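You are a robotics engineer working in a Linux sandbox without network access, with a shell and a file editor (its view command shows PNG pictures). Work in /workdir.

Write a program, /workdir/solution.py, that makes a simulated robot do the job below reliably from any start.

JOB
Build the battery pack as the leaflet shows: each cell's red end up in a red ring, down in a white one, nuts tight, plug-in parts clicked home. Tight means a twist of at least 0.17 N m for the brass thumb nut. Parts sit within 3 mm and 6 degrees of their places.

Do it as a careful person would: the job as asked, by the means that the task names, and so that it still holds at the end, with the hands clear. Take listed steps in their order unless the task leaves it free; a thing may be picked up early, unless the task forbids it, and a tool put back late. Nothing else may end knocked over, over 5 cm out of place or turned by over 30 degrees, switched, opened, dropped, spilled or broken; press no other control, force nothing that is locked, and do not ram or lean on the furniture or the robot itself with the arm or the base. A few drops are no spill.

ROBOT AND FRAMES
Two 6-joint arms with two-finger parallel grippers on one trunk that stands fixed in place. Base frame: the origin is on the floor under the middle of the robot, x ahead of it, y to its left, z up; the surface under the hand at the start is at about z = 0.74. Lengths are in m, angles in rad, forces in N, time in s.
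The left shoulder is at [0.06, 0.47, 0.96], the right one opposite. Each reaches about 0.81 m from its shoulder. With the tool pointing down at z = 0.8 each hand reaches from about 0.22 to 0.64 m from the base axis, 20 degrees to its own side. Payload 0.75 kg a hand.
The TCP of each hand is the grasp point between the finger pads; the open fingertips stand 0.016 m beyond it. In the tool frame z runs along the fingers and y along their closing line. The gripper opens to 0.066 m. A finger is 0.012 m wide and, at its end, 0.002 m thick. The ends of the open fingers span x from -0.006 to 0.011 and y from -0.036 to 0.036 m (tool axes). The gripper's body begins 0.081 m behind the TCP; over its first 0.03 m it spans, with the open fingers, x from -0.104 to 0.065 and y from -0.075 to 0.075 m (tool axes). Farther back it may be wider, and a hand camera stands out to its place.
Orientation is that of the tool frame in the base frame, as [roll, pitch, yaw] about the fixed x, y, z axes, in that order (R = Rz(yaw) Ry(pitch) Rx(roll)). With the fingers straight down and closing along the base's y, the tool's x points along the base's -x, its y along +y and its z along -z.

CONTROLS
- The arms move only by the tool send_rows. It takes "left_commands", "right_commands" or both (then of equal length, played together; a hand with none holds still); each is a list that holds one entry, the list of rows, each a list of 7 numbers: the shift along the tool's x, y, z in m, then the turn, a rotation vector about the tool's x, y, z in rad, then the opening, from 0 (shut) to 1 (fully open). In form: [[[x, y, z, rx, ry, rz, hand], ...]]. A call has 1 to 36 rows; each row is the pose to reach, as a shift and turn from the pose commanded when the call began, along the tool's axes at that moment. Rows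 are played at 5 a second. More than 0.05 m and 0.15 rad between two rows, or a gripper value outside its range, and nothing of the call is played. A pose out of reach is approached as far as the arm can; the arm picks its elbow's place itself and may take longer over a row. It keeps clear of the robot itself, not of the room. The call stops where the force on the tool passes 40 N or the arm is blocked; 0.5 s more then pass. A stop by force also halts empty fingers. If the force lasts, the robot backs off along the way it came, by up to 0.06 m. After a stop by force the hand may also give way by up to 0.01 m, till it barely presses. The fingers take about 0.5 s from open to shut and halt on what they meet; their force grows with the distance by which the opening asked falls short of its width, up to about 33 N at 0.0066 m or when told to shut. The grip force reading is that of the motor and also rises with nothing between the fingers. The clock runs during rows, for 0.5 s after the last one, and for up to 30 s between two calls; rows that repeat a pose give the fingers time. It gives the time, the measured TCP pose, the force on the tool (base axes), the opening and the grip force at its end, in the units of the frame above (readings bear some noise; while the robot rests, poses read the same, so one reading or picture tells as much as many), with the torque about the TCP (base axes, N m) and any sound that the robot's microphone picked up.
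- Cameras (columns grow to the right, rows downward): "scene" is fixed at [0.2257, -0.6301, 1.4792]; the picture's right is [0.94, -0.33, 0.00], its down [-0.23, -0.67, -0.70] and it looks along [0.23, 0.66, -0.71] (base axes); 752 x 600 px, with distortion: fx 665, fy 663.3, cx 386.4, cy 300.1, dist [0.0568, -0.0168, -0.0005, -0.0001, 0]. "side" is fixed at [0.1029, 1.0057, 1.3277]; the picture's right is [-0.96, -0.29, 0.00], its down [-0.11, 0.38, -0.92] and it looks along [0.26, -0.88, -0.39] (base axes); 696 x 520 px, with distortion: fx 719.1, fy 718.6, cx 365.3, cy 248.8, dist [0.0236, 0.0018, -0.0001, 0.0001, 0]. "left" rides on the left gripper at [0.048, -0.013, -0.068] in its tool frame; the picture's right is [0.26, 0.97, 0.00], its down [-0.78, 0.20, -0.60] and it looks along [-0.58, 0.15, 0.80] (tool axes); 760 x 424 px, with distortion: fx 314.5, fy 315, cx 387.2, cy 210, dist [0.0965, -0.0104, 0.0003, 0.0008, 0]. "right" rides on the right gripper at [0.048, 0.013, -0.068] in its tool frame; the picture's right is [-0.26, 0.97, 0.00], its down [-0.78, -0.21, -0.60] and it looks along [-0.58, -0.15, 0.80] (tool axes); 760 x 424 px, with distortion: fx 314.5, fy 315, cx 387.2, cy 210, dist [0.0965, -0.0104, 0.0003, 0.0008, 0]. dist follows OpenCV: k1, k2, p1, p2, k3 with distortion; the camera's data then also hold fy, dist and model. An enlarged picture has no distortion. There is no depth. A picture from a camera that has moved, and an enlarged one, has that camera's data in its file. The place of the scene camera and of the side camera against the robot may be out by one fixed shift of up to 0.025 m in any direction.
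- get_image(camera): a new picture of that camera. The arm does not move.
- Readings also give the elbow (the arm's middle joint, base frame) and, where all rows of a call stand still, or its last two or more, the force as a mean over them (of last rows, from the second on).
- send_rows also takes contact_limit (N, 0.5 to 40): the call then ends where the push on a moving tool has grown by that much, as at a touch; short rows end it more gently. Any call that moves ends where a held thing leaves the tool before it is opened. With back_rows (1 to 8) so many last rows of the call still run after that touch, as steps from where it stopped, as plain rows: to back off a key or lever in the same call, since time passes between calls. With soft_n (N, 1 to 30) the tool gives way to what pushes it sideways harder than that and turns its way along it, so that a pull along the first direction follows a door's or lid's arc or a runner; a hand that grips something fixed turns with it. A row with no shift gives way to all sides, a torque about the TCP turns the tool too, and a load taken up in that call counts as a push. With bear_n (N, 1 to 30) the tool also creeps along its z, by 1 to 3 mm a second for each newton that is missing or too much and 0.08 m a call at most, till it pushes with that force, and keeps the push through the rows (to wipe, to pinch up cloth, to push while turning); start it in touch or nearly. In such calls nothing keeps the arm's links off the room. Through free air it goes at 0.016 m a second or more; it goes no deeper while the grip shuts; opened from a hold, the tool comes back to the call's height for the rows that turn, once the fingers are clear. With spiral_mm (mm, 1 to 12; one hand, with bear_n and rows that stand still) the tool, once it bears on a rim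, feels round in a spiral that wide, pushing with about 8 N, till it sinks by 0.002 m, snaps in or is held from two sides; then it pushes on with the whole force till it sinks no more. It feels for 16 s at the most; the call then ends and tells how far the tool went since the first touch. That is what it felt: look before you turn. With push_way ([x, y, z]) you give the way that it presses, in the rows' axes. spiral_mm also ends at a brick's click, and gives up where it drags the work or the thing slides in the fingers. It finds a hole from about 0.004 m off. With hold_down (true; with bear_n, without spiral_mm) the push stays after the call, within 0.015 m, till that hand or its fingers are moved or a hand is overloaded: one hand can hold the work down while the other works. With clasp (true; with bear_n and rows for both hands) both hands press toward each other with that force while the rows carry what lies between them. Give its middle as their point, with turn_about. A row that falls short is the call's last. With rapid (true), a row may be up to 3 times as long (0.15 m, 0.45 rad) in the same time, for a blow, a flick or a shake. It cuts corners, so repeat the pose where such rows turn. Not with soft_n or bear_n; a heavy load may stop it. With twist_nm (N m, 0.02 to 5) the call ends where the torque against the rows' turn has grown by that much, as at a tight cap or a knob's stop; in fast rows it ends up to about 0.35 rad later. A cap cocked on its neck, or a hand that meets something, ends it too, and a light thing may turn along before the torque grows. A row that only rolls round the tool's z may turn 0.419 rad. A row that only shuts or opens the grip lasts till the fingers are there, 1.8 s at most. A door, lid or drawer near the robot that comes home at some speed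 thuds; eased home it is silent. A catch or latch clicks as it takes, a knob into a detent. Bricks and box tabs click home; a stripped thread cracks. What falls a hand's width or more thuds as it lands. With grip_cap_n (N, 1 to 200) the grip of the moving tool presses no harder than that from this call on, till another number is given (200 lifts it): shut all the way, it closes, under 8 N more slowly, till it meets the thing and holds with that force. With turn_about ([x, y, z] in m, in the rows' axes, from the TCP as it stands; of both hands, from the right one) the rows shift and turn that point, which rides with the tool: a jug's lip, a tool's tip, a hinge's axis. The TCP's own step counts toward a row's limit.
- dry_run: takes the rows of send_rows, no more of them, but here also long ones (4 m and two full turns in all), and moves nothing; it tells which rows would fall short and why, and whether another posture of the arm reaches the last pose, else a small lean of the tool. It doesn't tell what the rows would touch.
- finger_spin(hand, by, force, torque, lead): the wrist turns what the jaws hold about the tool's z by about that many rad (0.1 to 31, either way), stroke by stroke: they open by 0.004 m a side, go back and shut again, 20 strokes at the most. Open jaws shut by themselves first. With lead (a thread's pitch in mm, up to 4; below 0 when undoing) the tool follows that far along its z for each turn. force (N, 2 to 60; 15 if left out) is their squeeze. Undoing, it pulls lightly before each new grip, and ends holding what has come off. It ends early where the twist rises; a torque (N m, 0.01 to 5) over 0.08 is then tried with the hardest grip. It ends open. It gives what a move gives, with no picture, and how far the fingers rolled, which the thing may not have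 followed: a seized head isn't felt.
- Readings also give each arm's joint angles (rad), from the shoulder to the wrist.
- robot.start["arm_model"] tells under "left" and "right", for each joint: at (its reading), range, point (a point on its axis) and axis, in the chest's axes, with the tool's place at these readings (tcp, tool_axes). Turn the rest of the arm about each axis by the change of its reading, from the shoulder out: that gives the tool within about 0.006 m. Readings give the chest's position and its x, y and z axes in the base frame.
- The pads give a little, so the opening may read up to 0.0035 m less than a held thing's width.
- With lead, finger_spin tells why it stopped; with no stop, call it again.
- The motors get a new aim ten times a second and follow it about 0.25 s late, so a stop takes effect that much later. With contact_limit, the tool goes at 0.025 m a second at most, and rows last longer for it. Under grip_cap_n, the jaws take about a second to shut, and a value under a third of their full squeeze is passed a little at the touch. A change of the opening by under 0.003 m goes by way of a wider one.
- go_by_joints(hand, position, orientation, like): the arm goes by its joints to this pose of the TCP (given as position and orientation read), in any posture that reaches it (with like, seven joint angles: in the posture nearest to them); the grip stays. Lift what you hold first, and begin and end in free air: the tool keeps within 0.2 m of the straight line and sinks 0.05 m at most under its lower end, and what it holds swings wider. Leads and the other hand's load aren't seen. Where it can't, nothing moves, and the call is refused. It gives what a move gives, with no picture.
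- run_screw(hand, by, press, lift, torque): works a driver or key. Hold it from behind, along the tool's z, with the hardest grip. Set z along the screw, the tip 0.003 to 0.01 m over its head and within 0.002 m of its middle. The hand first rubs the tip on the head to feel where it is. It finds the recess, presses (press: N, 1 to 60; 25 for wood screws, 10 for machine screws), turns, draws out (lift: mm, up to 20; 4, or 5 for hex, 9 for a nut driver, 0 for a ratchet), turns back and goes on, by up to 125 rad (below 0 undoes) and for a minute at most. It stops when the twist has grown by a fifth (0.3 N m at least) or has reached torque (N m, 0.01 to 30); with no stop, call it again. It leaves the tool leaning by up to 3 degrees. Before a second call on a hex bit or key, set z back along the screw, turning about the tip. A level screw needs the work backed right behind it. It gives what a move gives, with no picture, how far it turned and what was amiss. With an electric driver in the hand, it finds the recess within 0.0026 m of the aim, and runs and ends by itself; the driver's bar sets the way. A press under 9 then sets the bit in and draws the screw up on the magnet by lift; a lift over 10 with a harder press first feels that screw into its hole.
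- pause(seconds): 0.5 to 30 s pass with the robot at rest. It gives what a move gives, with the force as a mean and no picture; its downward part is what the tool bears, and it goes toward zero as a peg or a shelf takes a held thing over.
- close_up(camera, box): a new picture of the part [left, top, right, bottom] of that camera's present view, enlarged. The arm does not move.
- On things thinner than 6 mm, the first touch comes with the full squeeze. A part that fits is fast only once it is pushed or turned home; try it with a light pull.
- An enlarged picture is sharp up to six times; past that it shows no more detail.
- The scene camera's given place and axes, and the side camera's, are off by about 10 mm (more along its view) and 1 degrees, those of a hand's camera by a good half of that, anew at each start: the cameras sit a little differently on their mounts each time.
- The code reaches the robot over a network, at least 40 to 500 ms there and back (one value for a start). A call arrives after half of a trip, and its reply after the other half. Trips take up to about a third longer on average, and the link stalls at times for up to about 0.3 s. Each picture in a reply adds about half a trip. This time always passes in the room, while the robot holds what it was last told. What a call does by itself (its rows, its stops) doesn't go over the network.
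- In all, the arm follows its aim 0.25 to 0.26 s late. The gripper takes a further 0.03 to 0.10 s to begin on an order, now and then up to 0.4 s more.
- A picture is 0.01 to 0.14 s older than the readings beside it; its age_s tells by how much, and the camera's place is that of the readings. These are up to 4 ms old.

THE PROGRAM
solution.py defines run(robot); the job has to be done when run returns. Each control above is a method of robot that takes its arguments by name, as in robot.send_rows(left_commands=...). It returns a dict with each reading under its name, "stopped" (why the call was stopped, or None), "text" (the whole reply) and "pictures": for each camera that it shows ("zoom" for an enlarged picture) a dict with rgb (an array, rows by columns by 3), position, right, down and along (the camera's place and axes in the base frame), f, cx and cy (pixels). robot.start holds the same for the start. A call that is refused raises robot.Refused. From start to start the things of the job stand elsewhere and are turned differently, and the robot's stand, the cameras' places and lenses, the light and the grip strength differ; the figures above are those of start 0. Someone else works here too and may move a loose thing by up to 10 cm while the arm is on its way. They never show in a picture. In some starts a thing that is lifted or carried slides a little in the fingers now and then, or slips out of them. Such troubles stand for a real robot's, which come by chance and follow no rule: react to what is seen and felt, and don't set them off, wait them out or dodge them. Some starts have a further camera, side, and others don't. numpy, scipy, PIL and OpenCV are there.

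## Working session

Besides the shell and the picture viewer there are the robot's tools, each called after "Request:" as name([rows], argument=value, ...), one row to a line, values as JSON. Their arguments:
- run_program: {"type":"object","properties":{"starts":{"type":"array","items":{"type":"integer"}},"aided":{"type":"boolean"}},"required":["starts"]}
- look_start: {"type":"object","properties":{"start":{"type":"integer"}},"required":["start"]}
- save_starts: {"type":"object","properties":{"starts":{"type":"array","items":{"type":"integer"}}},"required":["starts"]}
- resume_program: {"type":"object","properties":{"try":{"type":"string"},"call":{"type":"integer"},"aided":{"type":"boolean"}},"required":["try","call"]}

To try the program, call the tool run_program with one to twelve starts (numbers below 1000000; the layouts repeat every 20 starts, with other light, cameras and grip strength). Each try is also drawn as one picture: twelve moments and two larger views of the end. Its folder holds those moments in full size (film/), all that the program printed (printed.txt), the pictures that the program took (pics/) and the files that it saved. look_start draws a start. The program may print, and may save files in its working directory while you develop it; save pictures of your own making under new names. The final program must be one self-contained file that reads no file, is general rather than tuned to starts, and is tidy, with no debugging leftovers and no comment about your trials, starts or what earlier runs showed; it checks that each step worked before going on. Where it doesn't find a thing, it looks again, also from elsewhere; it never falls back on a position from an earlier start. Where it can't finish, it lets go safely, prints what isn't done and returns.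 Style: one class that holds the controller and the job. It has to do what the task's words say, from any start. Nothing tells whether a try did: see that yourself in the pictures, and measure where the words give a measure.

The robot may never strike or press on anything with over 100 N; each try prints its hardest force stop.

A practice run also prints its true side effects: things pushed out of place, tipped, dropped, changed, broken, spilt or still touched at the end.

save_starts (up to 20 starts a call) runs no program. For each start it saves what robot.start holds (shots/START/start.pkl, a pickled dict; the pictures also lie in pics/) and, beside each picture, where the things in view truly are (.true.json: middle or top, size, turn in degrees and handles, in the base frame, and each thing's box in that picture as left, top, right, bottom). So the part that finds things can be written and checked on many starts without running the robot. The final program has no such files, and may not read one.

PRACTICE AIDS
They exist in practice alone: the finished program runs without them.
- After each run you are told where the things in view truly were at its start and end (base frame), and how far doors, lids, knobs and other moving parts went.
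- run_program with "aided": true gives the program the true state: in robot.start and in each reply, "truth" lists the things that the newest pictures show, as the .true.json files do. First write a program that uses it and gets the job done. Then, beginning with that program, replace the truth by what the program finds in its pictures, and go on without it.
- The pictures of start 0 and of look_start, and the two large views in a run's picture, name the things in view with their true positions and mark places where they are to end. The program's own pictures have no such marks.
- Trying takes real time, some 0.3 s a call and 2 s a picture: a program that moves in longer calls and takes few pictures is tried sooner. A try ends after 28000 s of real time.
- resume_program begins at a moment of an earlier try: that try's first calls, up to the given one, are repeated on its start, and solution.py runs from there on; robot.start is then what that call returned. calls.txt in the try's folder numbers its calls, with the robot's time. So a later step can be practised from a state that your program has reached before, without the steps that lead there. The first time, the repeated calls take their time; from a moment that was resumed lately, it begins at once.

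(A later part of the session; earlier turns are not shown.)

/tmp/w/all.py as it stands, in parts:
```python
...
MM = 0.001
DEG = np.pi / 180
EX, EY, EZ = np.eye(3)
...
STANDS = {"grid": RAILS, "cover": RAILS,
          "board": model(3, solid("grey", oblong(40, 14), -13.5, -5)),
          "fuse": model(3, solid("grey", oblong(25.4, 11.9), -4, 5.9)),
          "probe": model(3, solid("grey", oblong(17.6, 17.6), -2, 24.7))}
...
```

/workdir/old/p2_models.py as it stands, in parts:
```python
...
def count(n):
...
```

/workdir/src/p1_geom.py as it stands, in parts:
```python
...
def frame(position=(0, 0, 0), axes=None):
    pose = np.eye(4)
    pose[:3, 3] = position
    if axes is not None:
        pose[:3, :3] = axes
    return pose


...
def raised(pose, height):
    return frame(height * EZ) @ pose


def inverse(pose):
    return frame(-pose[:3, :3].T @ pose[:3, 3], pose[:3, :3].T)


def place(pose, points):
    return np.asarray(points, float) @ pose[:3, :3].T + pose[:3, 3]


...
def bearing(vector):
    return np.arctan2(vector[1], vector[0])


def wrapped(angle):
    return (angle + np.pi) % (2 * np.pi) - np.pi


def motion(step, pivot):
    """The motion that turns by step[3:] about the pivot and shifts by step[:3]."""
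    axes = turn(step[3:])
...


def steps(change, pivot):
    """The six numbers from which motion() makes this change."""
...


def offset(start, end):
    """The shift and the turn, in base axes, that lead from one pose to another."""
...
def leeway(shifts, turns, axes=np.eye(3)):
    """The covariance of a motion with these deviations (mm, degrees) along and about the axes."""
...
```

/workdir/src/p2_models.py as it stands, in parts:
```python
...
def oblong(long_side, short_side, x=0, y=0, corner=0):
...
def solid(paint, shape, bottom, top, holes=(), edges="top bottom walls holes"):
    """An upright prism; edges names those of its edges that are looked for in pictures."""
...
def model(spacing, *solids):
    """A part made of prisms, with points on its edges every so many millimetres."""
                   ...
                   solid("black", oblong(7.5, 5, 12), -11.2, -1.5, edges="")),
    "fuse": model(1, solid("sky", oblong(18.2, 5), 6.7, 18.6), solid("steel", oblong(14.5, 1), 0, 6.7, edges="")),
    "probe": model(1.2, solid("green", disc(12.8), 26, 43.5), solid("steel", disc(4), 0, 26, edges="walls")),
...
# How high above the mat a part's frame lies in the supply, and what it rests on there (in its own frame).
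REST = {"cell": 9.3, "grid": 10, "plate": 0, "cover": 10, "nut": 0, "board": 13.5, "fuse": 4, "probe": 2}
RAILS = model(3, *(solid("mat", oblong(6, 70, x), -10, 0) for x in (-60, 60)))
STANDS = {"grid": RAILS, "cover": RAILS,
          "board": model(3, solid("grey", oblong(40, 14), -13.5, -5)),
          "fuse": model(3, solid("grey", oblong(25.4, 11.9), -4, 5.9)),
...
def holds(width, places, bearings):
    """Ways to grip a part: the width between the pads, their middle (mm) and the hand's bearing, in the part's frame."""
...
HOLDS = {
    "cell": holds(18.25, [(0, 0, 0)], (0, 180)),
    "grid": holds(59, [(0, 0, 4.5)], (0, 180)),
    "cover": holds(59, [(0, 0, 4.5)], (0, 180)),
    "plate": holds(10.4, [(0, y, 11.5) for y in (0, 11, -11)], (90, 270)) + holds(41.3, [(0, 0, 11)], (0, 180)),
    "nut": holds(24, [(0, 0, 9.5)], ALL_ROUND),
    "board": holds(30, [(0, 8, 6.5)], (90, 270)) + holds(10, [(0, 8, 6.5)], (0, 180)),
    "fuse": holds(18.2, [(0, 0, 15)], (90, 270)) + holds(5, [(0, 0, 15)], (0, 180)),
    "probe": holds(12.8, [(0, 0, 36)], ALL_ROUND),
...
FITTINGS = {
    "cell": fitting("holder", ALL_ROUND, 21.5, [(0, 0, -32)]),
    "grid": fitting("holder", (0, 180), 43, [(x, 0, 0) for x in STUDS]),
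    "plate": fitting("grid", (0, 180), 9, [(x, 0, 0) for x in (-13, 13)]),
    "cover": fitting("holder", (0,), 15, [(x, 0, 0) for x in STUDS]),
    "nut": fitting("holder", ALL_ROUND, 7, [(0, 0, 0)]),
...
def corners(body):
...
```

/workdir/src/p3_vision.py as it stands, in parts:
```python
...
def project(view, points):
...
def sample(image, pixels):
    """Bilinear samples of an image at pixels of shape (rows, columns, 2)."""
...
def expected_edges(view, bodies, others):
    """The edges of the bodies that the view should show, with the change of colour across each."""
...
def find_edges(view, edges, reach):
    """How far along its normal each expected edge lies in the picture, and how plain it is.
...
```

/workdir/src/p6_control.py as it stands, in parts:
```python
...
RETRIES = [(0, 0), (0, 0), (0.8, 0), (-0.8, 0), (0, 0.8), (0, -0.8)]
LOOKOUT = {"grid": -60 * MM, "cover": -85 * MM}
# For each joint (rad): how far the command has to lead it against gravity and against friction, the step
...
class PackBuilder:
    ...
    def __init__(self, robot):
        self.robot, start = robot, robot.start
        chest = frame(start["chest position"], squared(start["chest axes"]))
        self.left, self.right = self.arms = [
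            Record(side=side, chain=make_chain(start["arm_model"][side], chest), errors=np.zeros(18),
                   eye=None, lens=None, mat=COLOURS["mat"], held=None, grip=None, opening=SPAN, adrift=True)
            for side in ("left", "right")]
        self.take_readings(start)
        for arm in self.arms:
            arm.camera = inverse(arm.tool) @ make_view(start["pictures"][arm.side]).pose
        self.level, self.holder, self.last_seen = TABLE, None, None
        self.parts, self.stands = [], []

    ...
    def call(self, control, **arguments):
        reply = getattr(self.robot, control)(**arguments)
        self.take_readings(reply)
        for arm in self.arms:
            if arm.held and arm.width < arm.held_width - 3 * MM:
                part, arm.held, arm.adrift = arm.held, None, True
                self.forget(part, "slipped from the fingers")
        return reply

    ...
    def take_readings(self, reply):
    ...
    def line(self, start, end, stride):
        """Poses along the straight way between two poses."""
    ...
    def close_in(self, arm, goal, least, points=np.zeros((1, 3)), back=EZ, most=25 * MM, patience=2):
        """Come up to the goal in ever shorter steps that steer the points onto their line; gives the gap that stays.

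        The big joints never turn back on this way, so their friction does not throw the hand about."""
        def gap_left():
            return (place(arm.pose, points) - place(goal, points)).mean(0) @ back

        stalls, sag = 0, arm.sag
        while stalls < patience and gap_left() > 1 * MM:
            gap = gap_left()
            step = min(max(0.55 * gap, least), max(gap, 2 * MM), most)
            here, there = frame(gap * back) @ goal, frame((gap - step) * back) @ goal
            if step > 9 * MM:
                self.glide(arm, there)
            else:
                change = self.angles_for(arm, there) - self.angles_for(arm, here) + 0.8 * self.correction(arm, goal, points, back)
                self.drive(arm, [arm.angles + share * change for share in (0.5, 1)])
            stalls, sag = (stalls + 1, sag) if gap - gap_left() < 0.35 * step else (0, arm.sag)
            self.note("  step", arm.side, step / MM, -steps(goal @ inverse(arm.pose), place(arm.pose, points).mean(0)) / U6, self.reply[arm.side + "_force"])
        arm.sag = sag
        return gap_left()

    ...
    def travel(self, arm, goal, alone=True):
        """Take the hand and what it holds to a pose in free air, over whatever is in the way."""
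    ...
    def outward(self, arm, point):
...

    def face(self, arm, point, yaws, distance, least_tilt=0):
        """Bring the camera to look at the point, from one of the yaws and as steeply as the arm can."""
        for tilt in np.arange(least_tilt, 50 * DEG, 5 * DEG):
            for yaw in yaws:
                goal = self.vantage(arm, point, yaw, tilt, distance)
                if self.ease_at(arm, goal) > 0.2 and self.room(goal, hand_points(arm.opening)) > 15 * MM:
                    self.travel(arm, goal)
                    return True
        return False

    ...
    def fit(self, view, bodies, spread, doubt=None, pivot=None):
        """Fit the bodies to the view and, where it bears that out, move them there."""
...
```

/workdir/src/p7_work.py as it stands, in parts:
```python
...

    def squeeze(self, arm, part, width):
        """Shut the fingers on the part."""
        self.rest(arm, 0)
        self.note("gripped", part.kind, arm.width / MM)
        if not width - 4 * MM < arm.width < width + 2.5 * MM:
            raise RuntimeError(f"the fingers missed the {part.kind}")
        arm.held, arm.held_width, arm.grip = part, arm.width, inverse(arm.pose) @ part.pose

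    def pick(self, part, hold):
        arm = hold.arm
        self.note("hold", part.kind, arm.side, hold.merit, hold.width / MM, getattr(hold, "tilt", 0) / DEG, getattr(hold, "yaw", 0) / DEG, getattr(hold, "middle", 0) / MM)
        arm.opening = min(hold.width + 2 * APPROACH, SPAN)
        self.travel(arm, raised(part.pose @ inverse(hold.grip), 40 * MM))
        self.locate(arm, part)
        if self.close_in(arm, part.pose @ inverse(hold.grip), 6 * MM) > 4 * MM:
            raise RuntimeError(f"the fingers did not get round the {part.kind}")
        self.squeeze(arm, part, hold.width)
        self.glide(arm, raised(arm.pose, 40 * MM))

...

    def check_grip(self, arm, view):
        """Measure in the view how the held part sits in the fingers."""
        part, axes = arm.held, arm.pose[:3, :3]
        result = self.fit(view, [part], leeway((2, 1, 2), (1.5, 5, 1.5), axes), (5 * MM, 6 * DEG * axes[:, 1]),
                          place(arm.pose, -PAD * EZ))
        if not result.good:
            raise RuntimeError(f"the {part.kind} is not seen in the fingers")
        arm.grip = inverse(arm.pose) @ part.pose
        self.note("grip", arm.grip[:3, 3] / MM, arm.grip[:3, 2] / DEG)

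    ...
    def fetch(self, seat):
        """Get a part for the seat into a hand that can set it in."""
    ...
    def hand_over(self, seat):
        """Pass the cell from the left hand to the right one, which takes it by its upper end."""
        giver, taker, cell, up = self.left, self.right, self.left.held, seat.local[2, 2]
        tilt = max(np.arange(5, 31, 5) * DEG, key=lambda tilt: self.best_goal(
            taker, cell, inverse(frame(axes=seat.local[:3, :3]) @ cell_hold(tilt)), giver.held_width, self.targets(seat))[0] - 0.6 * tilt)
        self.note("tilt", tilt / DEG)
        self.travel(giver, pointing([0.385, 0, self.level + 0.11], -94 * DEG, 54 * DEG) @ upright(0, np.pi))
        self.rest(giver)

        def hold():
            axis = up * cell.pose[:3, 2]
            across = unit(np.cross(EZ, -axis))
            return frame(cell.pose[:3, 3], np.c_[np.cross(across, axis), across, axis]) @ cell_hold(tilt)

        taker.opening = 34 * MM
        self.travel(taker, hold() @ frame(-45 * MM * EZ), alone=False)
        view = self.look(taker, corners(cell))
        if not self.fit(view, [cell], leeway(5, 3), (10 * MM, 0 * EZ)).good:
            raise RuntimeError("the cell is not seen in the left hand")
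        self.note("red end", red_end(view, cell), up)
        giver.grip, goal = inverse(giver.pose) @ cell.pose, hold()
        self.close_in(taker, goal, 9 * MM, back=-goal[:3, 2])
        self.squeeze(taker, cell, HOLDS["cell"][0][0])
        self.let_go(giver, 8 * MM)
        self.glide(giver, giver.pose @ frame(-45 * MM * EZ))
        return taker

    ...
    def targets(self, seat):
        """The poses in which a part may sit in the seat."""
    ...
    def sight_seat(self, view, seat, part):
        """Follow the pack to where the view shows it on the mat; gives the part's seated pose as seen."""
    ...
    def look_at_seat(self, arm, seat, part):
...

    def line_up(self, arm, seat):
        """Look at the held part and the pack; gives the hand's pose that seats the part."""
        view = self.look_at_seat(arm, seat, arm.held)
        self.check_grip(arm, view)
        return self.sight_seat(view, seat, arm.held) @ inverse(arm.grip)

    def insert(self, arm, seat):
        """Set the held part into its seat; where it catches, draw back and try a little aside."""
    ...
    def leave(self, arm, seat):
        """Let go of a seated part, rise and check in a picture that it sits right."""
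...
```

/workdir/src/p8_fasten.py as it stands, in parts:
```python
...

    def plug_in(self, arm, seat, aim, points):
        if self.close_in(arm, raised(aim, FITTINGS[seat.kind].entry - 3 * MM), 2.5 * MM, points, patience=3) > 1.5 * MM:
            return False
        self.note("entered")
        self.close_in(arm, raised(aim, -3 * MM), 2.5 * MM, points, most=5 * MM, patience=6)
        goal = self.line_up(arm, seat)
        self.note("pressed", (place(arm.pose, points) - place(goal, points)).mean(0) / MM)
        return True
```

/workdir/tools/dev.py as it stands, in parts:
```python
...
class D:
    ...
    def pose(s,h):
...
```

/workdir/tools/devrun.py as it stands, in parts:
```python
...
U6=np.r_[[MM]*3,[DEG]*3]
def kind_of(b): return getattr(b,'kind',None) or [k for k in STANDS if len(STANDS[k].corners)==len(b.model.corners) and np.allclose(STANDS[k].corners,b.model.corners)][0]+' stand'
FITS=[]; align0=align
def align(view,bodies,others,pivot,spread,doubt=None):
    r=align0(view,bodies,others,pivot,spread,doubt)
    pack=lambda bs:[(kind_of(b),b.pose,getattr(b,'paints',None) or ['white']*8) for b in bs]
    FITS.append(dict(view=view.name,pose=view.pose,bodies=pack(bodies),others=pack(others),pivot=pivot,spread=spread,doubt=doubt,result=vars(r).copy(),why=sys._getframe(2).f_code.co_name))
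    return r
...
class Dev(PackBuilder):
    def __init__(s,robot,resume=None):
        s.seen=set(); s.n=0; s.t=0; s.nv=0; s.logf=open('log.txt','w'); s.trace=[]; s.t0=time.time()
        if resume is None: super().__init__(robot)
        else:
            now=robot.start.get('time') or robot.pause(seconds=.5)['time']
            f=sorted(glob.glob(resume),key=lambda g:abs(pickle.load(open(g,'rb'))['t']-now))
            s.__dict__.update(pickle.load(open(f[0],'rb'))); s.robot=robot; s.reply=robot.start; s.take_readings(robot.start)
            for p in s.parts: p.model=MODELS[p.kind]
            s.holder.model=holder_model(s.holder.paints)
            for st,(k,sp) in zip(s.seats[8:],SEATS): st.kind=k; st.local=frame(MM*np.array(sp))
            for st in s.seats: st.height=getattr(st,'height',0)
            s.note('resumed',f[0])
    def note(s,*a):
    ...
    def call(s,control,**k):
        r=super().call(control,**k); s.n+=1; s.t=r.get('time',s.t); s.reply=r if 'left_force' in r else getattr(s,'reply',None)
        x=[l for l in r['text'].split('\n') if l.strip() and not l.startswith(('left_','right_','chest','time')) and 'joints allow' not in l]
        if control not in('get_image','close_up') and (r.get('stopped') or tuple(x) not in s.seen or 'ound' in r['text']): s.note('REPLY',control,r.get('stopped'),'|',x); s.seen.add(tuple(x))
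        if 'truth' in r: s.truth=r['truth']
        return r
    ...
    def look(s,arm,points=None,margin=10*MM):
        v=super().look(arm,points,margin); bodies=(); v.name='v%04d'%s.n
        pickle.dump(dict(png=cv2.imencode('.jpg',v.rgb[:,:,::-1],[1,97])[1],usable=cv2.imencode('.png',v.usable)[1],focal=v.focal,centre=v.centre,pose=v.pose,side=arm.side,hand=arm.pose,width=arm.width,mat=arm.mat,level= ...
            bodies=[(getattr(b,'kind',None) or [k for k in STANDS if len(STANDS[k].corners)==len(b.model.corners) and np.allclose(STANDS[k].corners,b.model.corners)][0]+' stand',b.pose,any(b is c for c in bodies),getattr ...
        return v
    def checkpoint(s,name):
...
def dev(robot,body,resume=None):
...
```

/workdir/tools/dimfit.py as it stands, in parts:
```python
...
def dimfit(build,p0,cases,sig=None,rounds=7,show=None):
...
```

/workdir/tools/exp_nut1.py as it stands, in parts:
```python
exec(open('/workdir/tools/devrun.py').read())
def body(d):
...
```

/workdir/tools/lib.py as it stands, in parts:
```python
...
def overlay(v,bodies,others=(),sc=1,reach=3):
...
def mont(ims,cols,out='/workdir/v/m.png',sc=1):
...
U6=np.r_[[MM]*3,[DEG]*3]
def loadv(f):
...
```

View /workdir/v/m.png

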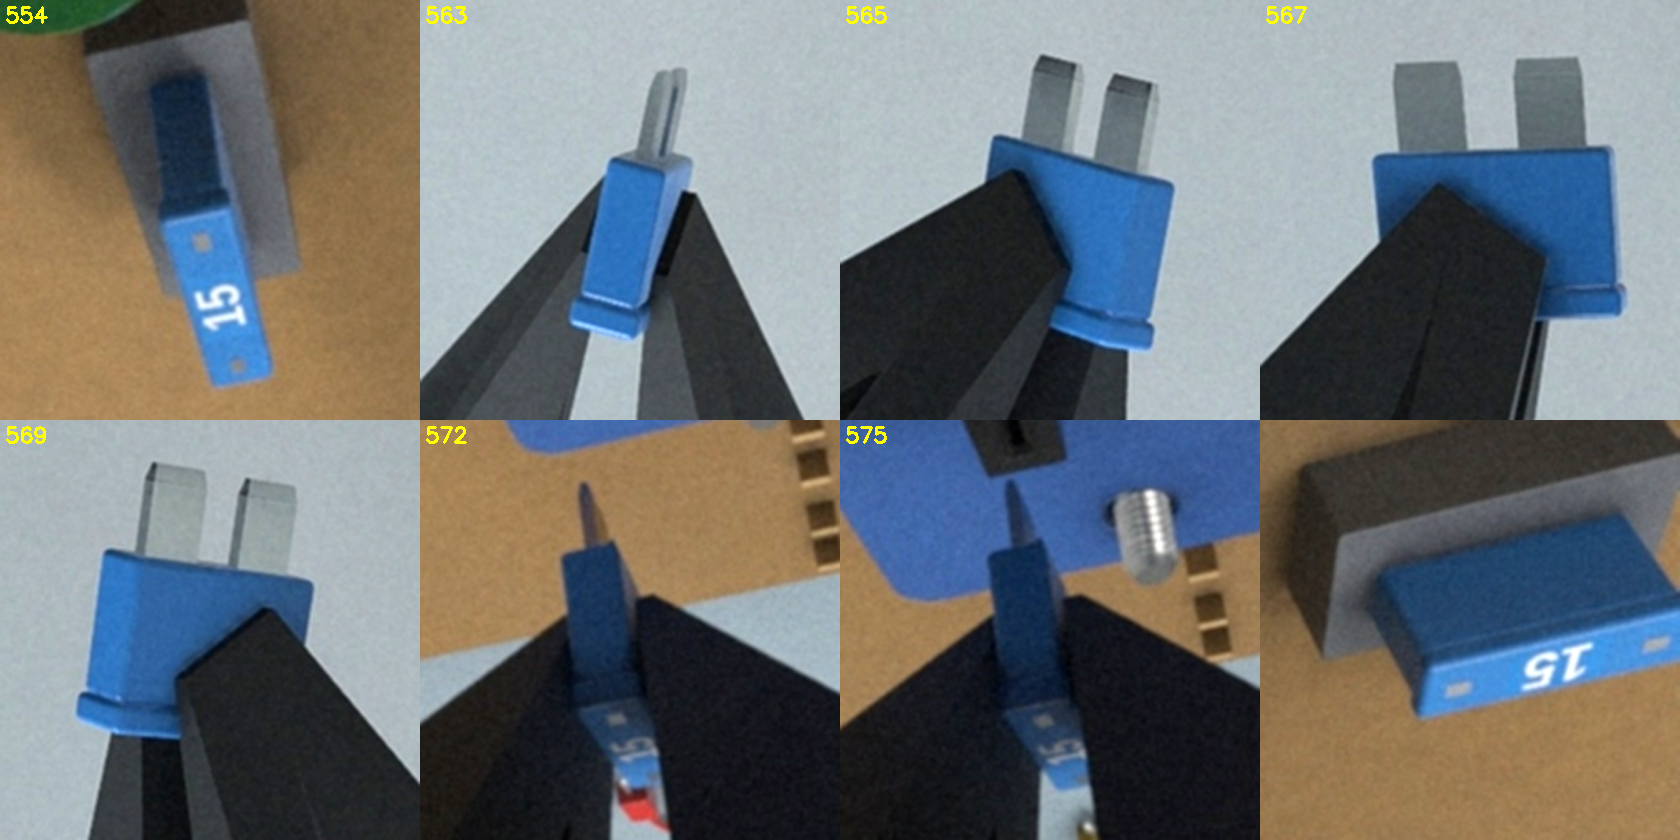

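```bash
cd /workdir; cat > tools/t.py <<'E'
exec(open('/workdir/tools/lib.py').read()); exec(open('/workdir/tools/dimfit.py').read())
def build(L=19.1,W=5.1,l=18.1,w=4.3,zb=6.6,zl=16.6,zt=18.7,bx=4.65,bl=5.2,bw=1.0):
    return model(.8, solid("sky", oblong(l, w), zb, zl,edges="bottom walls"), solid("sky", oblong(L, W), zl, zt),
        *(solid("steel",oblong(bl,bw,x),0,zb,edges="bottom walls") for x in(-bx,bx)))
cases=[]
m=build()
for run,n in ((28,554),(27,532),(27,534),(28,563),(28,565),(28,567),(28,569),(28,572)):
    v=loadv('runs/%03d_start4/v%04d.pkl'%(run,n))
    if v.side=='left': v.usable[:]=255
    b=[b for b in v.bodies if b.kind=='fuse'][0]; b.model=m
    o=[c for c in v.bodies if c.kind in('fuse stand','probe')] if n<560 else []
    T=b.pose
    for k in range(2):
        r=align(v,[b],o,b.pose[:3,3],leeway(3,2),(6*MM,0*DEG*EZ) if k==0 else None); b.pose=r.change@b.pose
    print(n,r.share,offset(T,b.pose)/U6)
    cases.append((v,b.pose,leeway(3,3),o))
import inspect
p0={k:v.default for k,v in inspect.signature(build).parameters.items()}
p0={k:v+.013 for k,v in p0.items()}
poses=dimfit(build,p0,cases,sig=dict(L=.05,zt=.1),show=(4,1),rounds=9)
M=cv2.imread('v/m.png'); ims=[]
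for k,(c,T) in enumerate(zip(cases,poses)):
    p=project(c[0],place(T,9*MM*EZ))+(k%4*M.shape[1]//4,k//4*M.shape[0]//2)
    ims.append(cv2.resize(cv2.getRectSubPix(M,(200,200),tuple(map(float,p))),None,fx=2,fy=2))
mont(ims,4)
E
python3 tools/t.py
```

```text
554 0.8262910215008423 [ 0.69 -0.78 -0.42 -0.52 -1.74 -4.06]
532 0.7874889875680354 [ 0.85  0.37 -0.84  0.24 -0.91 -3.59]
534 0.806955242187239 [ 2.12  0.1  -1.63  0.93 -0.49 -2.88]
563 0.5257541195928396 [-0.21 -3.44 -0.95 -2.24  0.39 -3.3 ]
565 0.2809286169885206 [ 2.26  4.74 -2.18  0.24 -0.11  2.08]
567 0.39369828130197676 [ 1.15 -1.6  -2.01  4.52 -0.18 -2.23]
569 0.3556393585836128 [ 0.01  5.44 -2.39  0.27 -0.46 -3.01]
572 0.828944475627431 [ 2.25  2.53 -1.36  1.33  0.15 -6.86]
L=19.09(0.05), W=5.09(0.06), l=18.54(0.12), w=4.35(0.09), zb=6.45(0.14), zl=16.00(0.14), zt=18.72(0.10), bx=5.60(0.27), bl=4.94(0.51), bw=0.90(0.08)
shares [0.7  0.67 0.82 0.41 0.28 0.33 0.32 0.75]
[ 0.09 -0.14  0.07 -0.1  -0.29  0.01]
[ 0.29  0.29 -0.18  0.08 -0.73 -0.01]
[ 1.31  0.63 -1.15  0.26 -0.65  0.18]
[ 0.14  0.84  0.1  -0.84  0.14 -0.26]
[-0.16 -0.95  0.16 -0.69  0.32  1.11]
[-0.14 -2.18  0.38  0.05  0.07 -4.83]
[-0.15 -1.33  0.2  -1.09  0.12 -1.4 ]
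[ 0.6   2.19 -0.8   0.81  1.03 -1.87]
```

View /workdir/v/m.png

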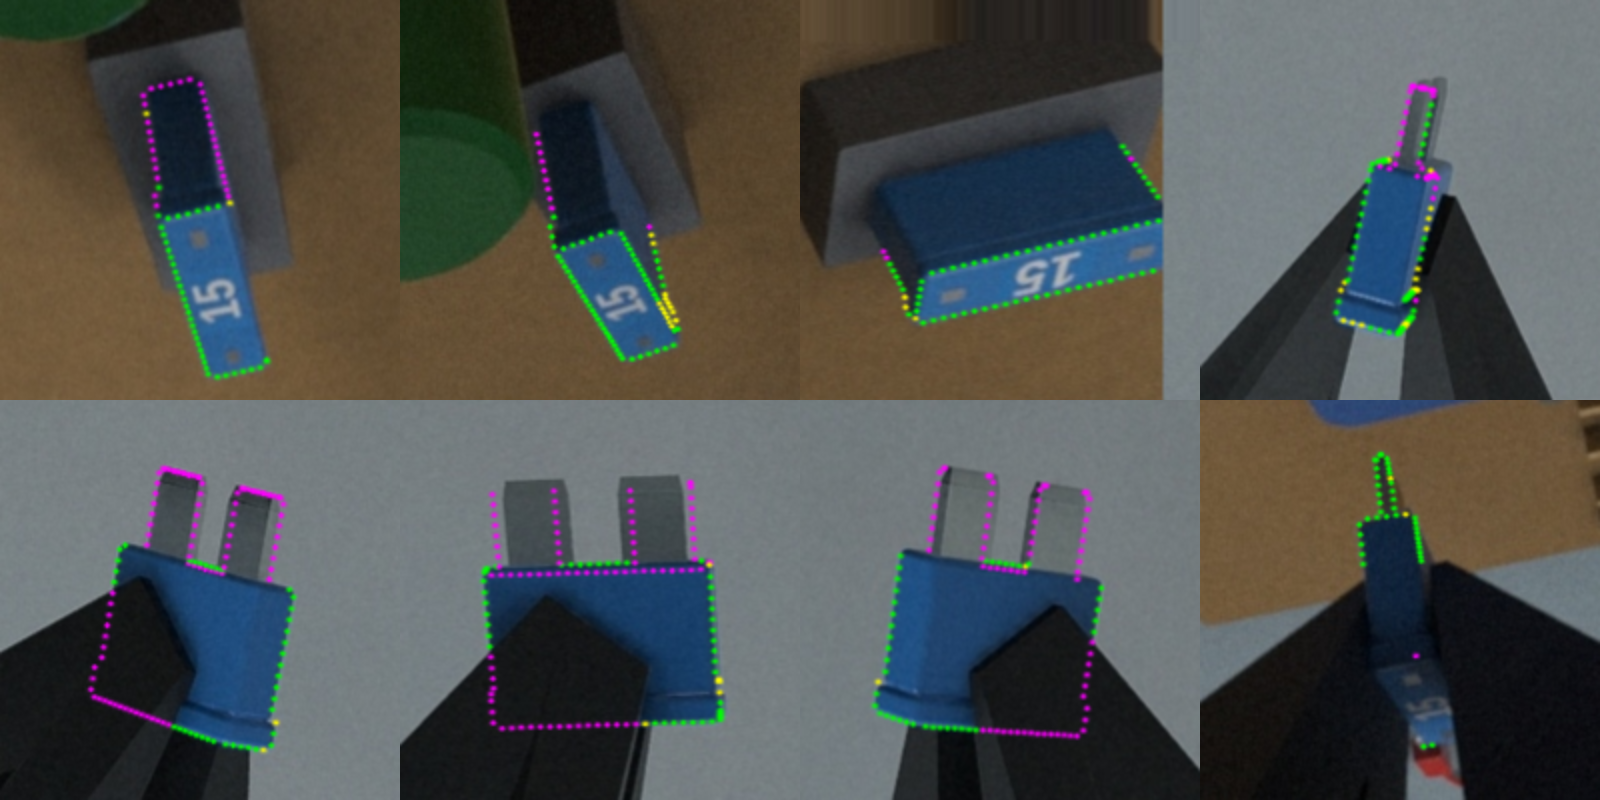

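```bash
cd /workdir; python3 - <<'E'
def sub(f,a,b,n=1):
    s=open(f).read(); assert s.count(a)>=1,(f,a); open(f,'w').write(s.replace(a,b) if n==0 else s.replace(a,b,n))
sub('src/p2_models.py','''model(1, solid("sky", oblong(18.2, 5), 6.7, 18.6), solid("steel", oblong(14.5, 1), 0, 6.7, edges="")),''',
'''model(0.8, solid("sky", oblong(19.1, 5.1), 16.3, 18.7), solid("blue", oblong(18.4, 4.4), 6.7, 16.3, edges="bottom walls"),
                  *(solid("steel", oblong(5.2, 1, x), 0, 6.7, edges="bottom walls") for x in (-4.65, 4.65))),''')
sub('src/p2_models.py','"board": 13.5','"board": 13.8')
sub('src/p2_models.py','oblong(40, 14), -13.5, -5)','oblong(42, 14), -13.8, -4)')
sub('src/p2_models.py','holds(18.2, [(0, 0, 15)], (90, 270))','holds(19, [(0, 0, 15)], (90, 270))')
f='src/p6_control.py'
sub(f,'''        self.take_readings(reply)
        for arm in self.arms:
            if arm.held and''','''        self.take_readings(reply)
        self.clicks += any(line.startswith("heard") and ("snap" in line or "click" in line) for line in reply["text"].splitlines())
        for arm in self.arms:
            if arm.held and''')
sub(f,'self.parts, self.stands = [], []','self.parts, self.stands, self.clicks = [], [], 0')
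sub(f,'''        stalls, sag = 0, arm.sag
        while stalls < patience and gap_left() > 1 * MM:''','''        stalls, sag, clicks = 0, arm.sag, self.clicks
        while stalls < patience and gap_left() > 1 * MM and self.clicks == clicks:''')
sub(f,'''    def face(self, arm, point, yaws, distance, least_tilt=0):''','''    def face(self, arm, point, yaws, distance, least_tilt=0, alone=True):''')
sub(f,'''                    self.travel(arm, goal)
                    return True''','''                    self.travel(arm, goal, alone)
                    return True''')
f='src/p7_work.py'
sub(f,'''    def squeeze(self, arm, part, width):
        """Shut the fingers on the part."""''','''    def squeeze(self, arm, part, width, grip):
        """Shut the fingers on the part; the pads square it up but for what lies in their plane."""''')
sub(f,'''        arm.held, arm.held_width, arm.grip = part, arm.width, inverse(arm.pose) @ part.pose
''','''        miss = steps(inverse(arm.pose) @ part.pose @ inverse(grip), -PAD * EZ) * (1, 0, 1, 0, 1, 0)
        arm.held, arm.held_width, arm.grip = part, arm.width, motion(miss, -PAD * EZ) @ grip
''')
sub(f,'self.squeeze(arm, part, hold.width)','self.squeeze(arm, part, hold.width, hold.grip)')
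sub(f,'self.squeeze(taker, cell, HOLDS["cell"][0][0])','self.squeeze(taker, cell, HOLDS["cell"][0][0], inverse(goal) @ cell.pose)')
sub(f,'''    def check_grip(self, arm, view):
        """Measure in the view how the held part sits in the fingers."""
        part, axes = arm.held, arm.pose[:3, :3]
        result = self.fit(view, [part], leeway((2, 1, 2), (1.5, 5, 1.5), axes), (5 * MM, 6 * DEG * axes[:, 1]),
                          place(arm.pose, -PAD * EZ))
''','''    def check_grip(self, arm, view, play=1):
        """Measure in the view how the held part sits in the fingers; play is its freedom across the pads."""
        part, axes = arm.held, arm.pose[:3, :3]
        result = self.fit(view, [part], leeway((2, play, 2), (1.5 * play, 5, 1.5 * play), axes),
                          (5 * MM, 6 * DEG * axes[:, 1]), place(arm.pose, -PAD * EZ))
''')
sub(f,'''        view = self.look_at_seat(arm, seat, arm.held)
        self.check_grip(arm, view)
        return self.sight_seat(view, seat, arm.held) @ inverse(arm.grip)
''','''        part, side = arm.held, self.side_view(arm, seat) if seat.kind in SLIM else None
        view = self.look_at_seat(arm, seat, part)
        seated = self.sight_seat(view, seat, part)
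        if seat.kind != "fuse":
            self.check_grip(arm, view)
        if side:
            side.pose = seated @ side.pose
            self.check_grip(arm, side, play=0.1)
        return seated @ turned_like(part.pose, seated) @ inverse(arm.grip)
'''.replace(' @ turned_like(part.pose, seated)',''))
sub(f,'''    def line_up(self''','''    def side_view(self, arm, seat):
        """The other hand's view of the held part along the fingers' closing line, posed in the seat's frame."""
        other, point = self.other(arm), self.targets(seat)[0][:3, 3] + 30 * MM * EZ
        ahead = self.outward(other, point)
        swing = wrapped(2 * (bearing(arm.pose[:3, 1]) - ahead)) / 2
        if not self.face(other, point, [ahead + share * swing for share in (0.6, 0.3, 0)], 0.28, 30 * DEG, alone=False):
            raise RuntimeError(f"the {other.side} camera cannot get to see the {seat.kind}")
        view = self.look_at_seat(other, seat, arm.held)
        view.pose = inverse(self.sight_seat(view, seat, arm.held)) @ view.pose
        return view

    def line_up(self''')
sub('src/p6_control.py','LOOKOUT = {','SLIM = ("fuse", "probe")\nLOOKOUT = {')
s=open('src/p8_fasten.py').read(); s=s[:s.index('    def plug_in')]
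s+='''    def plug_in(self, arm, seat, aim, points):
        """Lead a part into its socket and press it; tells whether it clicked home."""
        clicks = self.clicks
        gap = self.close_in(arm, raised(aim, FITTINGS[seat.kind].entry - 4 * MM), 2.5 * MM, points, patience=3)
        self.note("entered", gap / MM)
        if gap < 1.5 * MM and self.clicks == clicks:
            self.close_in(arm, raised(aim, -6 * MM), 2.5 * MM, points, most=5 * MM, patience=7)
        return self.clicks > clicks
'''
open('src/p8_fasten.py','w').write(s)
sub('tools/devrun.py',"s.seen=set();","s.clicks=0; s.seen=set();")
sub('tools/devrun.py',"or 'ound' in r['text']","or 'heard' in r['text']")
E
cat > solution.py <<'E'
exec(open('/workdir/tools/devrun.py').read())
def body(d):
    for k in (15,16):
        seat=d.seats[k]; arm=d.fetch(seat); d.checkpoint('held%d'%k)
        try: d.insert(arm,seat); d.leave(arm,seat)
        except RuntimeError as e:
            d.note('TROUBLE',e)
            if arm.held: raise
        d.checkpoint('seat%d'%k)
def run(robot): dev(robot,body,'/workdir/runs/028_start4/cp_*.pkl')
E
sed -n 550,554p runs/028_start4/calls.txt | cut -c1-100
```

```text
550 946.5 s send_rows
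551 948.9 s send_rows
552 948.9 s close_up
553 953.7 s send_rows
554 953.7 s close_up
```

Request:
resume_program(try="028_start4", call=552)

```text
start 4: the program ran to its end; ended at 952 s after 2 calls; force stops 0; side effects: none; picture: runs/029_start4/film.png
truly, at the start (base frame, m): teal lithium cell middle [0.375, 0.245, 0.757], turned 90.0 degrees; teal lithium cell middle [0.375, 0.195, 0.757], turned 90.0 degrees; teal lithium cell middle [0.375, 0.145, 0.757], turned 90.0 degrees; teal lithium cell middle [0.375, 0.095, 0.757], turned 90.0 degrees; teal lithium cell middle [0.475, 0.245, 0.757], turned 90.0 degrees; teal lithium cell middle [0.475, 0.195, 0.757], turned 90.0 degrees; teal lithium cell middle [0.475, 0.145, 0.757], turned 90.0 degrees; teal lithium cell middle [0.475, 0.095, 0.757], turned 90.0 degrees; cell spacer grid middle [0.365, -0.272, 0.769], turned -90.0 degrees; copper contact plate middle [0.585, 0.225, 0.756], turned -90.0 degrees; copper contact plate middle [0.585, 0.14, 0.756], turned -90.0 degrees; battery pack cover middle [0.46, -0.272, 0.767], turned -90.0 degrees; brass thumb nut middle [0.555, 0.078, 0.754], turned 90.0 degrees; brass thumb nut middle [0.61, 0.078, 0.754], turned 90.0 degrees; green temperature probe middle [0.57, -0.262, 0.772], turned -90.0 degrees; blue blade fuse middle [0.57, -0.21, 0.761], turned -90.0 degrees
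truly, at the end (base frame, m): teal lithium cell middle [0.488, -0.067, 0.791], turned 134.0 degrees; teal lithium cell middle [0.488, -0.033, 0.791], turned 148.0 degrees; teal lithium cell middle [0.488, -0.006, 0.791], turned -44.0 degrees; teal lithium cell middle [0.522, -0.006, 0.791], turned 151.0 degrees; teal lithium cell middle [0.488, -0.093, 0.791], turned 179.0 degrees; cell spacer grid middle [0.505, -0.05, 0.821], turned 90.0 degrees; copper contact plate middle [0.505, -0.08, 0.831], turned 91.0 degrees; copper contact plate middle [0.505, -0.02, 0.831], turned -90.0 degrees; battery pack cover middle [0.505, -0.05, 0.847], turned -90.0 degrees; brass thumb nut middle [0.555, 0.078, 0.754], turned 90.0 degrees; brass thumb nut middle [0.61, 0.078, 0.754], turned 90.0 degrees; green temperature probe middle [0.57, -0.262, 0.772], turned -90.0 degrees; blue blade fuse middle [0.57, -0.21, 0.761], turned -90.0 degrees; red protection module middle [0.513, -0.084, 0.857], turned -90.0 degrees; battery pack base middle [0.505, -0.05, 0.801], turned -90.0 degrees; battery pack project board middle [0.48, -0.049, 0.757], turned -90.0 degrees
IndexError: list index out of range
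```

```bash
cd /workdir; cat runs/029_start4/log.txt | cut -c1-170
```

```text
552 t949 resumed /workdir/runs/028_start4/cp_seat14.pkl
552 t949 hold fuse right 0.01 5.0 36.0 0.0 [ 0.  0. 15.]
554 t952 Traceback (most recent call last):
  File "<string>", line 58, in dev
  File "solution.py", line 4, in body
    seat=d.seats[k]; arm=d.fetch(seat); d.checkpoint('held%d'%k)
                         ~~~~~~~^^^^^^
  File "all.py", line 1320, in fetch
    self.pick(part, hold)
    ~~~~~~~~~^^^^^^^^^^^^
  File "all.py", line 1256, in pick
    self.locate(arm, part)
    ~~~~~~~~~~~^^^^^^^^^^^
  File "all.py", line 1237, in locate
    view = self.look(arm, corners(part))
  File "<string>", line 49, in look
IndexError: list index out of range

554 t952 CHECKPOINT end time 952.2 real 4 cpu 1
```

```bash
cd /workdir; python3 - <<'E'
s=open('tools/devrun.py').read()
a=s.index('def kind_of'); b=s.index('\n',a)
s=s[:a]+"def kind_of(b): return getattr(b,'kind',None) or min(STANDS,key=lambda k:abs(STANDS[k].radius-b.model.radius))+' stand'"+s[b:]
a=s.index("(getattr(b,'kind',None) or [k for k in STANDS"); b=s.index(",b.pose,any(")
s=s[:a]+"(kind_of(b)"+s[b:]
open('tools/devrun.py','w').write(s)
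E
```

```text
(no output)
```

Request:
resume_program(try="028_start4", call=552)

```text
start 4: the program ran to its end; ended at 959 s after 7 calls; force stops 0; side effects: pack kit is still touched; picture: runs/030_start4/film.png
truly, at the start (base frame, m): teal lithium cell middle [0.375, 0.245, 0.757], turned 90.0 degrees; teal lithium cell middle [0.375, 0.195, 0.757], turned 90.0 degrees; teal lithium cell middle [0.375, 0.145, 0.757], turned 90.0 degrees; teal lithium cell middle [0.375, 0.095, 0.757], turned 90.0 degrees; teal lithium cell middle [0.475, 0.245, 0.757], turned 90.0 degrees; teal lithium cell middle [0.475, 0.195, 0.757], turned 90.0 degrees; teal lithium cell middle [0.475, 0.145, 0.757], turned 90.0 degrees; teal lithium cell middle [0.475, 0.095, 0.757], turned 90.0 degrees; cell spacer grid middle [0.365, -0.272, 0.769], turned -90.0 degrees; copper contact plate middle [0.585, 0.225, 0.756], turned -90.0 degrees; copper contact plate middle [0.585, 0.14, 0.756], turned -90.0 degrees; battery pack cover middle [0.46, -0.272, 0.767], turned -90.0 degrees; brass thumb nut middle [0.555, 0.078, 0.754], turned 90.0 degrees; brass thumb nut middle [0.61, 0.078, 0.754], turned 90.0 degrees; green temperature probe middle [0.57, -0.262, 0.772], turned -90.0 degrees; blue blade fuse middle [0.57, -0.21, 0.761], turned -90.0 degrees
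truly, at the end (base frame, m): teal lithium cell middle [0.488, -0.067, 0.791], turned 134.0 degrees; teal lithium cell middle [0.488, -0.033, 0.791], turned 148.0 degrees; teal lithium cell middle [0.488, -0.006, 0.791], turned -44.0 degrees; teal lithium cell middle [0.522, -0.006, 0.791], turned 151.0 degrees; teal lithium cell middle [0.488, -0.093, 0.791], turned 179.0 degrees; cell spacer grid middle [0.505, -0.05, 0.821], turned 90.0 degrees; copper contact plate middle [0.505, -0.08, 0.831], turned 91.0 degrees; copper contact plate middle [0.505, -0.02, 0.831], turned -90.0 degrees; battery pack cover middle [0.505, -0.05, 0.847], turned -90.0 degrees; brass thumb nut middle [0.555, 0.078, 0.754], turned 90.0 degrees; brass thumb nut middle [0.61, 0.078, 0.754], turned 90.0 degrees; green temperature probe middle [0.569, -0.262, 0.772], turned -90.0 degrees; blue blade fuse middle [0.57, -0.21, 0.761], turned -90.0 degrees; red protection module middle [0.513, -0.084, 0.857], turned -90.0 degrees; battery pack base middle [0.505, -0.05, 0.801], turned -90.0 degrees; battery pack project board middle [0.48, -0.049, 0.757], turned -90.0 degrees
RuntimeError: the fingers missed the fuse
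```

```bash
cd /workdir; cut -c1-170 runs/030_start4/log.txt | grep -v '^  \| base '; N=$(ls runs/030_start4/v*.pkl | sed 's/.*v0*\([0-9]*\).pkl/\1:all/' | tr '\n' ' '); python3 tools/show.py 030 4 0.55 $N
```

```text
552 t949 resumed /workdir/runs/028_start4/cp_seat14.pkl
552 t949 hold fuse right 0.01 5.0 36.0 0.0 [ 0.  0. 15.]
554 t952 fit v0554 fuse 0.48 43 [ 0.2 -0.2 -0.7 -0.3  0.  -4. ] [0.2 1.1 0.8 0.5 0.4 0.3]
555 t954   step right 24.59 [-1.6  1.3 18.1  0.2  0.2  0.1] [2.1, 0.5, 2.3]
556 t955   step right 9.97 [-1.7  0.5  9.2  0.1 -0.   0.4] [-1.5, -1.6, 3.7]
557 t956   step right 6.0 [-0.1 -0.1  3.4 -0.3 -0.1 -0.2] [-1.6, -1.0, 2.6]
558 t958   step right 3.35 [-0.9 -0.1 -2.3 -0.   0.1 -0.2] [-9.8, -1.9, 3.9]
559 t959 gripped fuse 11.8
559 t959 Traceback (most recent call last):
RuntimeError: the fingers missed the fuse

559 t959 CHECKPOINT end time 959.3 real 16 cpu 1
```

View /workdir/v/m.png

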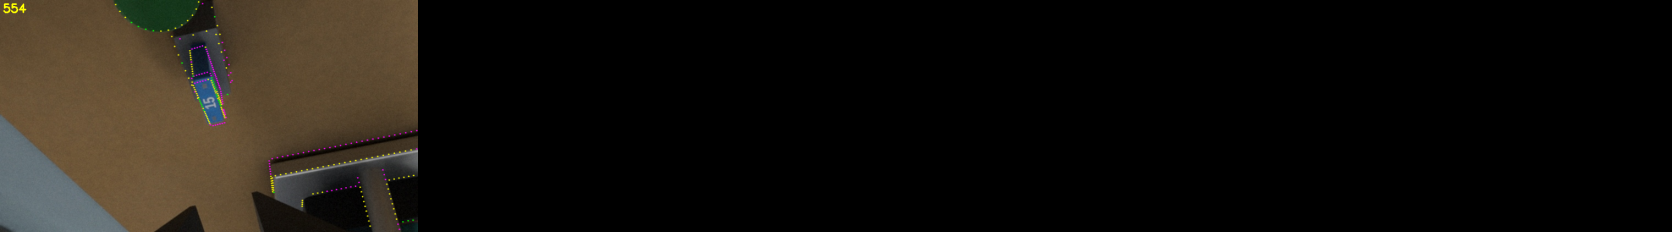

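```bash
cd /workdir; cat > tools/t.py <<'E'
exec(open('/workdir/tools/lib.py').read())
ims=[]
def crop(v,bs,o,s=2.2):
    im=overlay(v,bs,o,sc=s); p=project(v,corners(bs[0]).mean(0))*s
    return np.uint8(np.clip(cv2.getRectSubPix(im,(420,460),tuple(map(float,p)))*1.4,0,255))
for run,n,kind in((30,554,'fuse'),(27,532,'fuse'),(27,534,'fuse'),(28,572,'fuse'),(27,534,'probe'),(27,536,'probe'),(27,538,'probe'),(27,540,'probe')):
    v=loadv('runs/%03d_start4/v%04d.pkl'%(run,n))
    b=[b for b in v.bodies if b.kind==kind][0]; o=[c for c in v.bodies if c is not b]
    r=align(v,[b],o,b.pose[:3,3],leeway((4,4,1.5),(.7,.7,8)),(7*MM,4*DEG*EZ)); print(kind,n,round(r.share,2),steps(r.change,b.pose[:3,3])/U6)
    b.pose=r.change@b.pose; ims.append(crop(v,[b],o))
    e=expected_edges(v,[b],o); s,w=find_edges(v,e,3); bad=w<.3
    for k in np.flatnonzero(bad)[::6]: print('   ',(place(inverse(b.pose),e.points[k])/MM).round(1),e.change[k].round(),np.diff(sample(v.colour,(e.pixels[k]+np.outer([-2,2],e.normals[k]))[None])[0],axis=0).round(),e.outward[k],w[k].round(2))
mont(ims,4)
E
python3 tools/t.py
```

```text
fuse 554 0.45 [ 0.22  0.02 -0.85 -0.16  0.06 -3.99]
    [-8.   2.6 16.3] [-24.  37.  15.] [[27.  5.  4.]] 0 0.26
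    [-9.6  1.9 16.3] [-24.  37.  15.] [[-2. -0. -1.]] 0 0.0
    [-4.6  2.2  6.7] [28. 26. 56.] [[-5.  9. 11.]] 0 0.0
    [0.  2.2 6.7] [28. 26. 56.] [[-14.   8.  13.]] 0 0.0
    [4.6 2.2 6.7] [28. 26. 56.] [[-14.  11.  20.]] 0 0.0
    [-9.2 -1.5  6.7] [28. 26. 56.] [[1. 9. 7.]] 0 0.0
    [-9.6 -2.6 18.1] [ -4. -63. -71.] [[-20. -16. -20.]] 0 0.17
    [-9.2 -2.2 11.1] [-28. -26. -56.] [[-11. -11. -10.]] 0 0.11
fuse 532 0.52 [ 0.69  0.27 -0.81  0.11 -0.41 -3.89]
    [-8.8  2.5 16.3] [-24.  37.  15.] [[ 8. -3. -3.]] 0 0.0
    [-4.   2.5 16.3] [-24.  37.  15.] [[-6.  7. 11.]] 0 0.0
    [-9.6 -0.4 16.3] [-24.  37.  15.] [[-2.  2.  3.]] 0 0.0
    [-7.   2.2  6.7] [28. 26. 56.] [[ 1.  9. 10.]] 0 0.0
    [-2.3  2.2  6.7] [28. 26. 56.] [[-16.   7.  14.]] 0 0.0
    [2.3 2.2 6.7] [28. 26. 56.] [[-15.  10.  16.]] 0 0.0
    [7.  2.2 6.7] [28. 26. 56.] [[-12.  10.  19.]] 0 0.0
    [-9.2  0.8  6.7] [28. 26. 56.] [[-1.  4.  4.]] 0 0.0
    [-9.2 -2.2  9.5] [-28. -26. -56.] [[-12.  -5. -11.]] 0 0.12
    [-9.2 -2.2 14.3] [-28. -26. -56.] [[-20.  -8.  -7.]] 0 0.0
fuse 534 0.66 [ 2.01 -0.23 -1.63  0.09 -0.18 -3.8 ]
    [-8.8  2.6 16.3] [-24.  37.  15.] [[-4. -3. -1.]] 0 0.0
    [-4.   2.6 16.3] [-24.  37.  15.] [[-3.  3.  0.]] 0 0.0
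    [ 0.8  2.6 16.3] [-24.  37.  15.] [[-5.  1.  2.]] 0 0.0
    [ 5.6  2.6 16.3] [-24.  37.  15.] [[-9. -0.  1.]] 0 0.0
    [-9.6  0.4 16.3] [-24.  37.  15.] [[-3. -0. -0.]] 0 0.0
    [-9.2 -2.2  9.5] [-28. -26. -56.] [[-24.  -8.  -8.]] 0 0.07
fuse 572 0.86 [ 1.85  2.33 -1.34  0.57 -0.88 -3.69]
    [ 9.5 -1.9 18.7] [  24. -127. -160.] [[ 52. -37. -29.]] -1 0.06
probe 534 0.47 [ 0.33 -0.21  0.57  0.08 -0.63  0.04]
    [ 6.4 -0.  43.5] [ 28. -38.  11.] [[ 10. -15.  -4.]] 0 0.25
    [ 5.9 -2.4 43.5] [ 28. -38.  11.] [[  7. -10.  -4.]] 0 0.0
    [ 3.7  5.2 26. ] [-31. -79.  31.] [[ -0. -15.   6.]] 0 0.05
    [-3.2  5.5 26. ] [-31. -79.  31.] [[  1. -12.  10.]] 0 0.04
    [-2.6  5.8 27.9] [-31. -79.  31.] [[ -3. -10.   9.]] 0 0.0
probe 536 0.46 [-0.07 -0.18  0.39 -0.27 -0.21  0.01]
    [ 6.4 -0.  43.5] [ 28. -38.  11.] [[13. -9.  0.]] 0 0.11
    [ 3.7 -5.2 43.5] [ 28. -38.  11.] [[17. -9. -1.]] 0 0.26
    [ 6.3  1.2 26. ] [-31. -79.  31.] [[ -3. -16.   6.]] 0 0.24
    [-0.9 -6.3 26. ] [-31. -79.  31.] [[ -6. -15.   9.]] 0 0.15
    [ 5.4 -3.5 26. ] [-31. -79.  31.] [[  1. -24.   6.]] 0 0.18
    [ 2.4  5.9 27.9] [-31. -79.  31.] [[  1. -13.  10.]] 0 0.13
probe 538 0.56 [ 0.43  0.13  0.7   0.64 -0.79  0.03]
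    [ 6.3  1.2 43.5] [ 28. -38.  11.] [[ 11. -13.  -5.]] 0 0.0
    [ 4.6  4.4 26. ] [-31. -79.  31.] [[  2. -15.   7.]] 0 0.0
    [-2.1  6.  26. ] [-31. -79.  31.] [[ 6. -9.  7.]] 0 0.0
    [ 6.2 -1.6 26.6] [ 31.  79. -31.] [[  7.  16. -11.]] 0 0.26
probe 540 0.57 [ 0.29  0.74  0.57  1.69 -0.47 -0.01]
    [-6.4  0.6 43.5] [ 28. -38.  11.] [[  1. -36.  -4.]] 0 0.0
    [ 2.7  5.8 26. ] [-31. -79.  31.] [[ -2. -15.   8.]] 0 0.15
    [-4.2  4.8 26. ] [-31. -79.  31.] [[  3. -11.   6.]] 0 0.0
    [-6.1 -1.8 26. ] [-31. -79.  31.] [[-20. -14.  11.]] 0 0.12
    [ 6.   2.2 35.4] [  3.  53. -87.] [[ 27.  10. -32.]] 0 0.29
```

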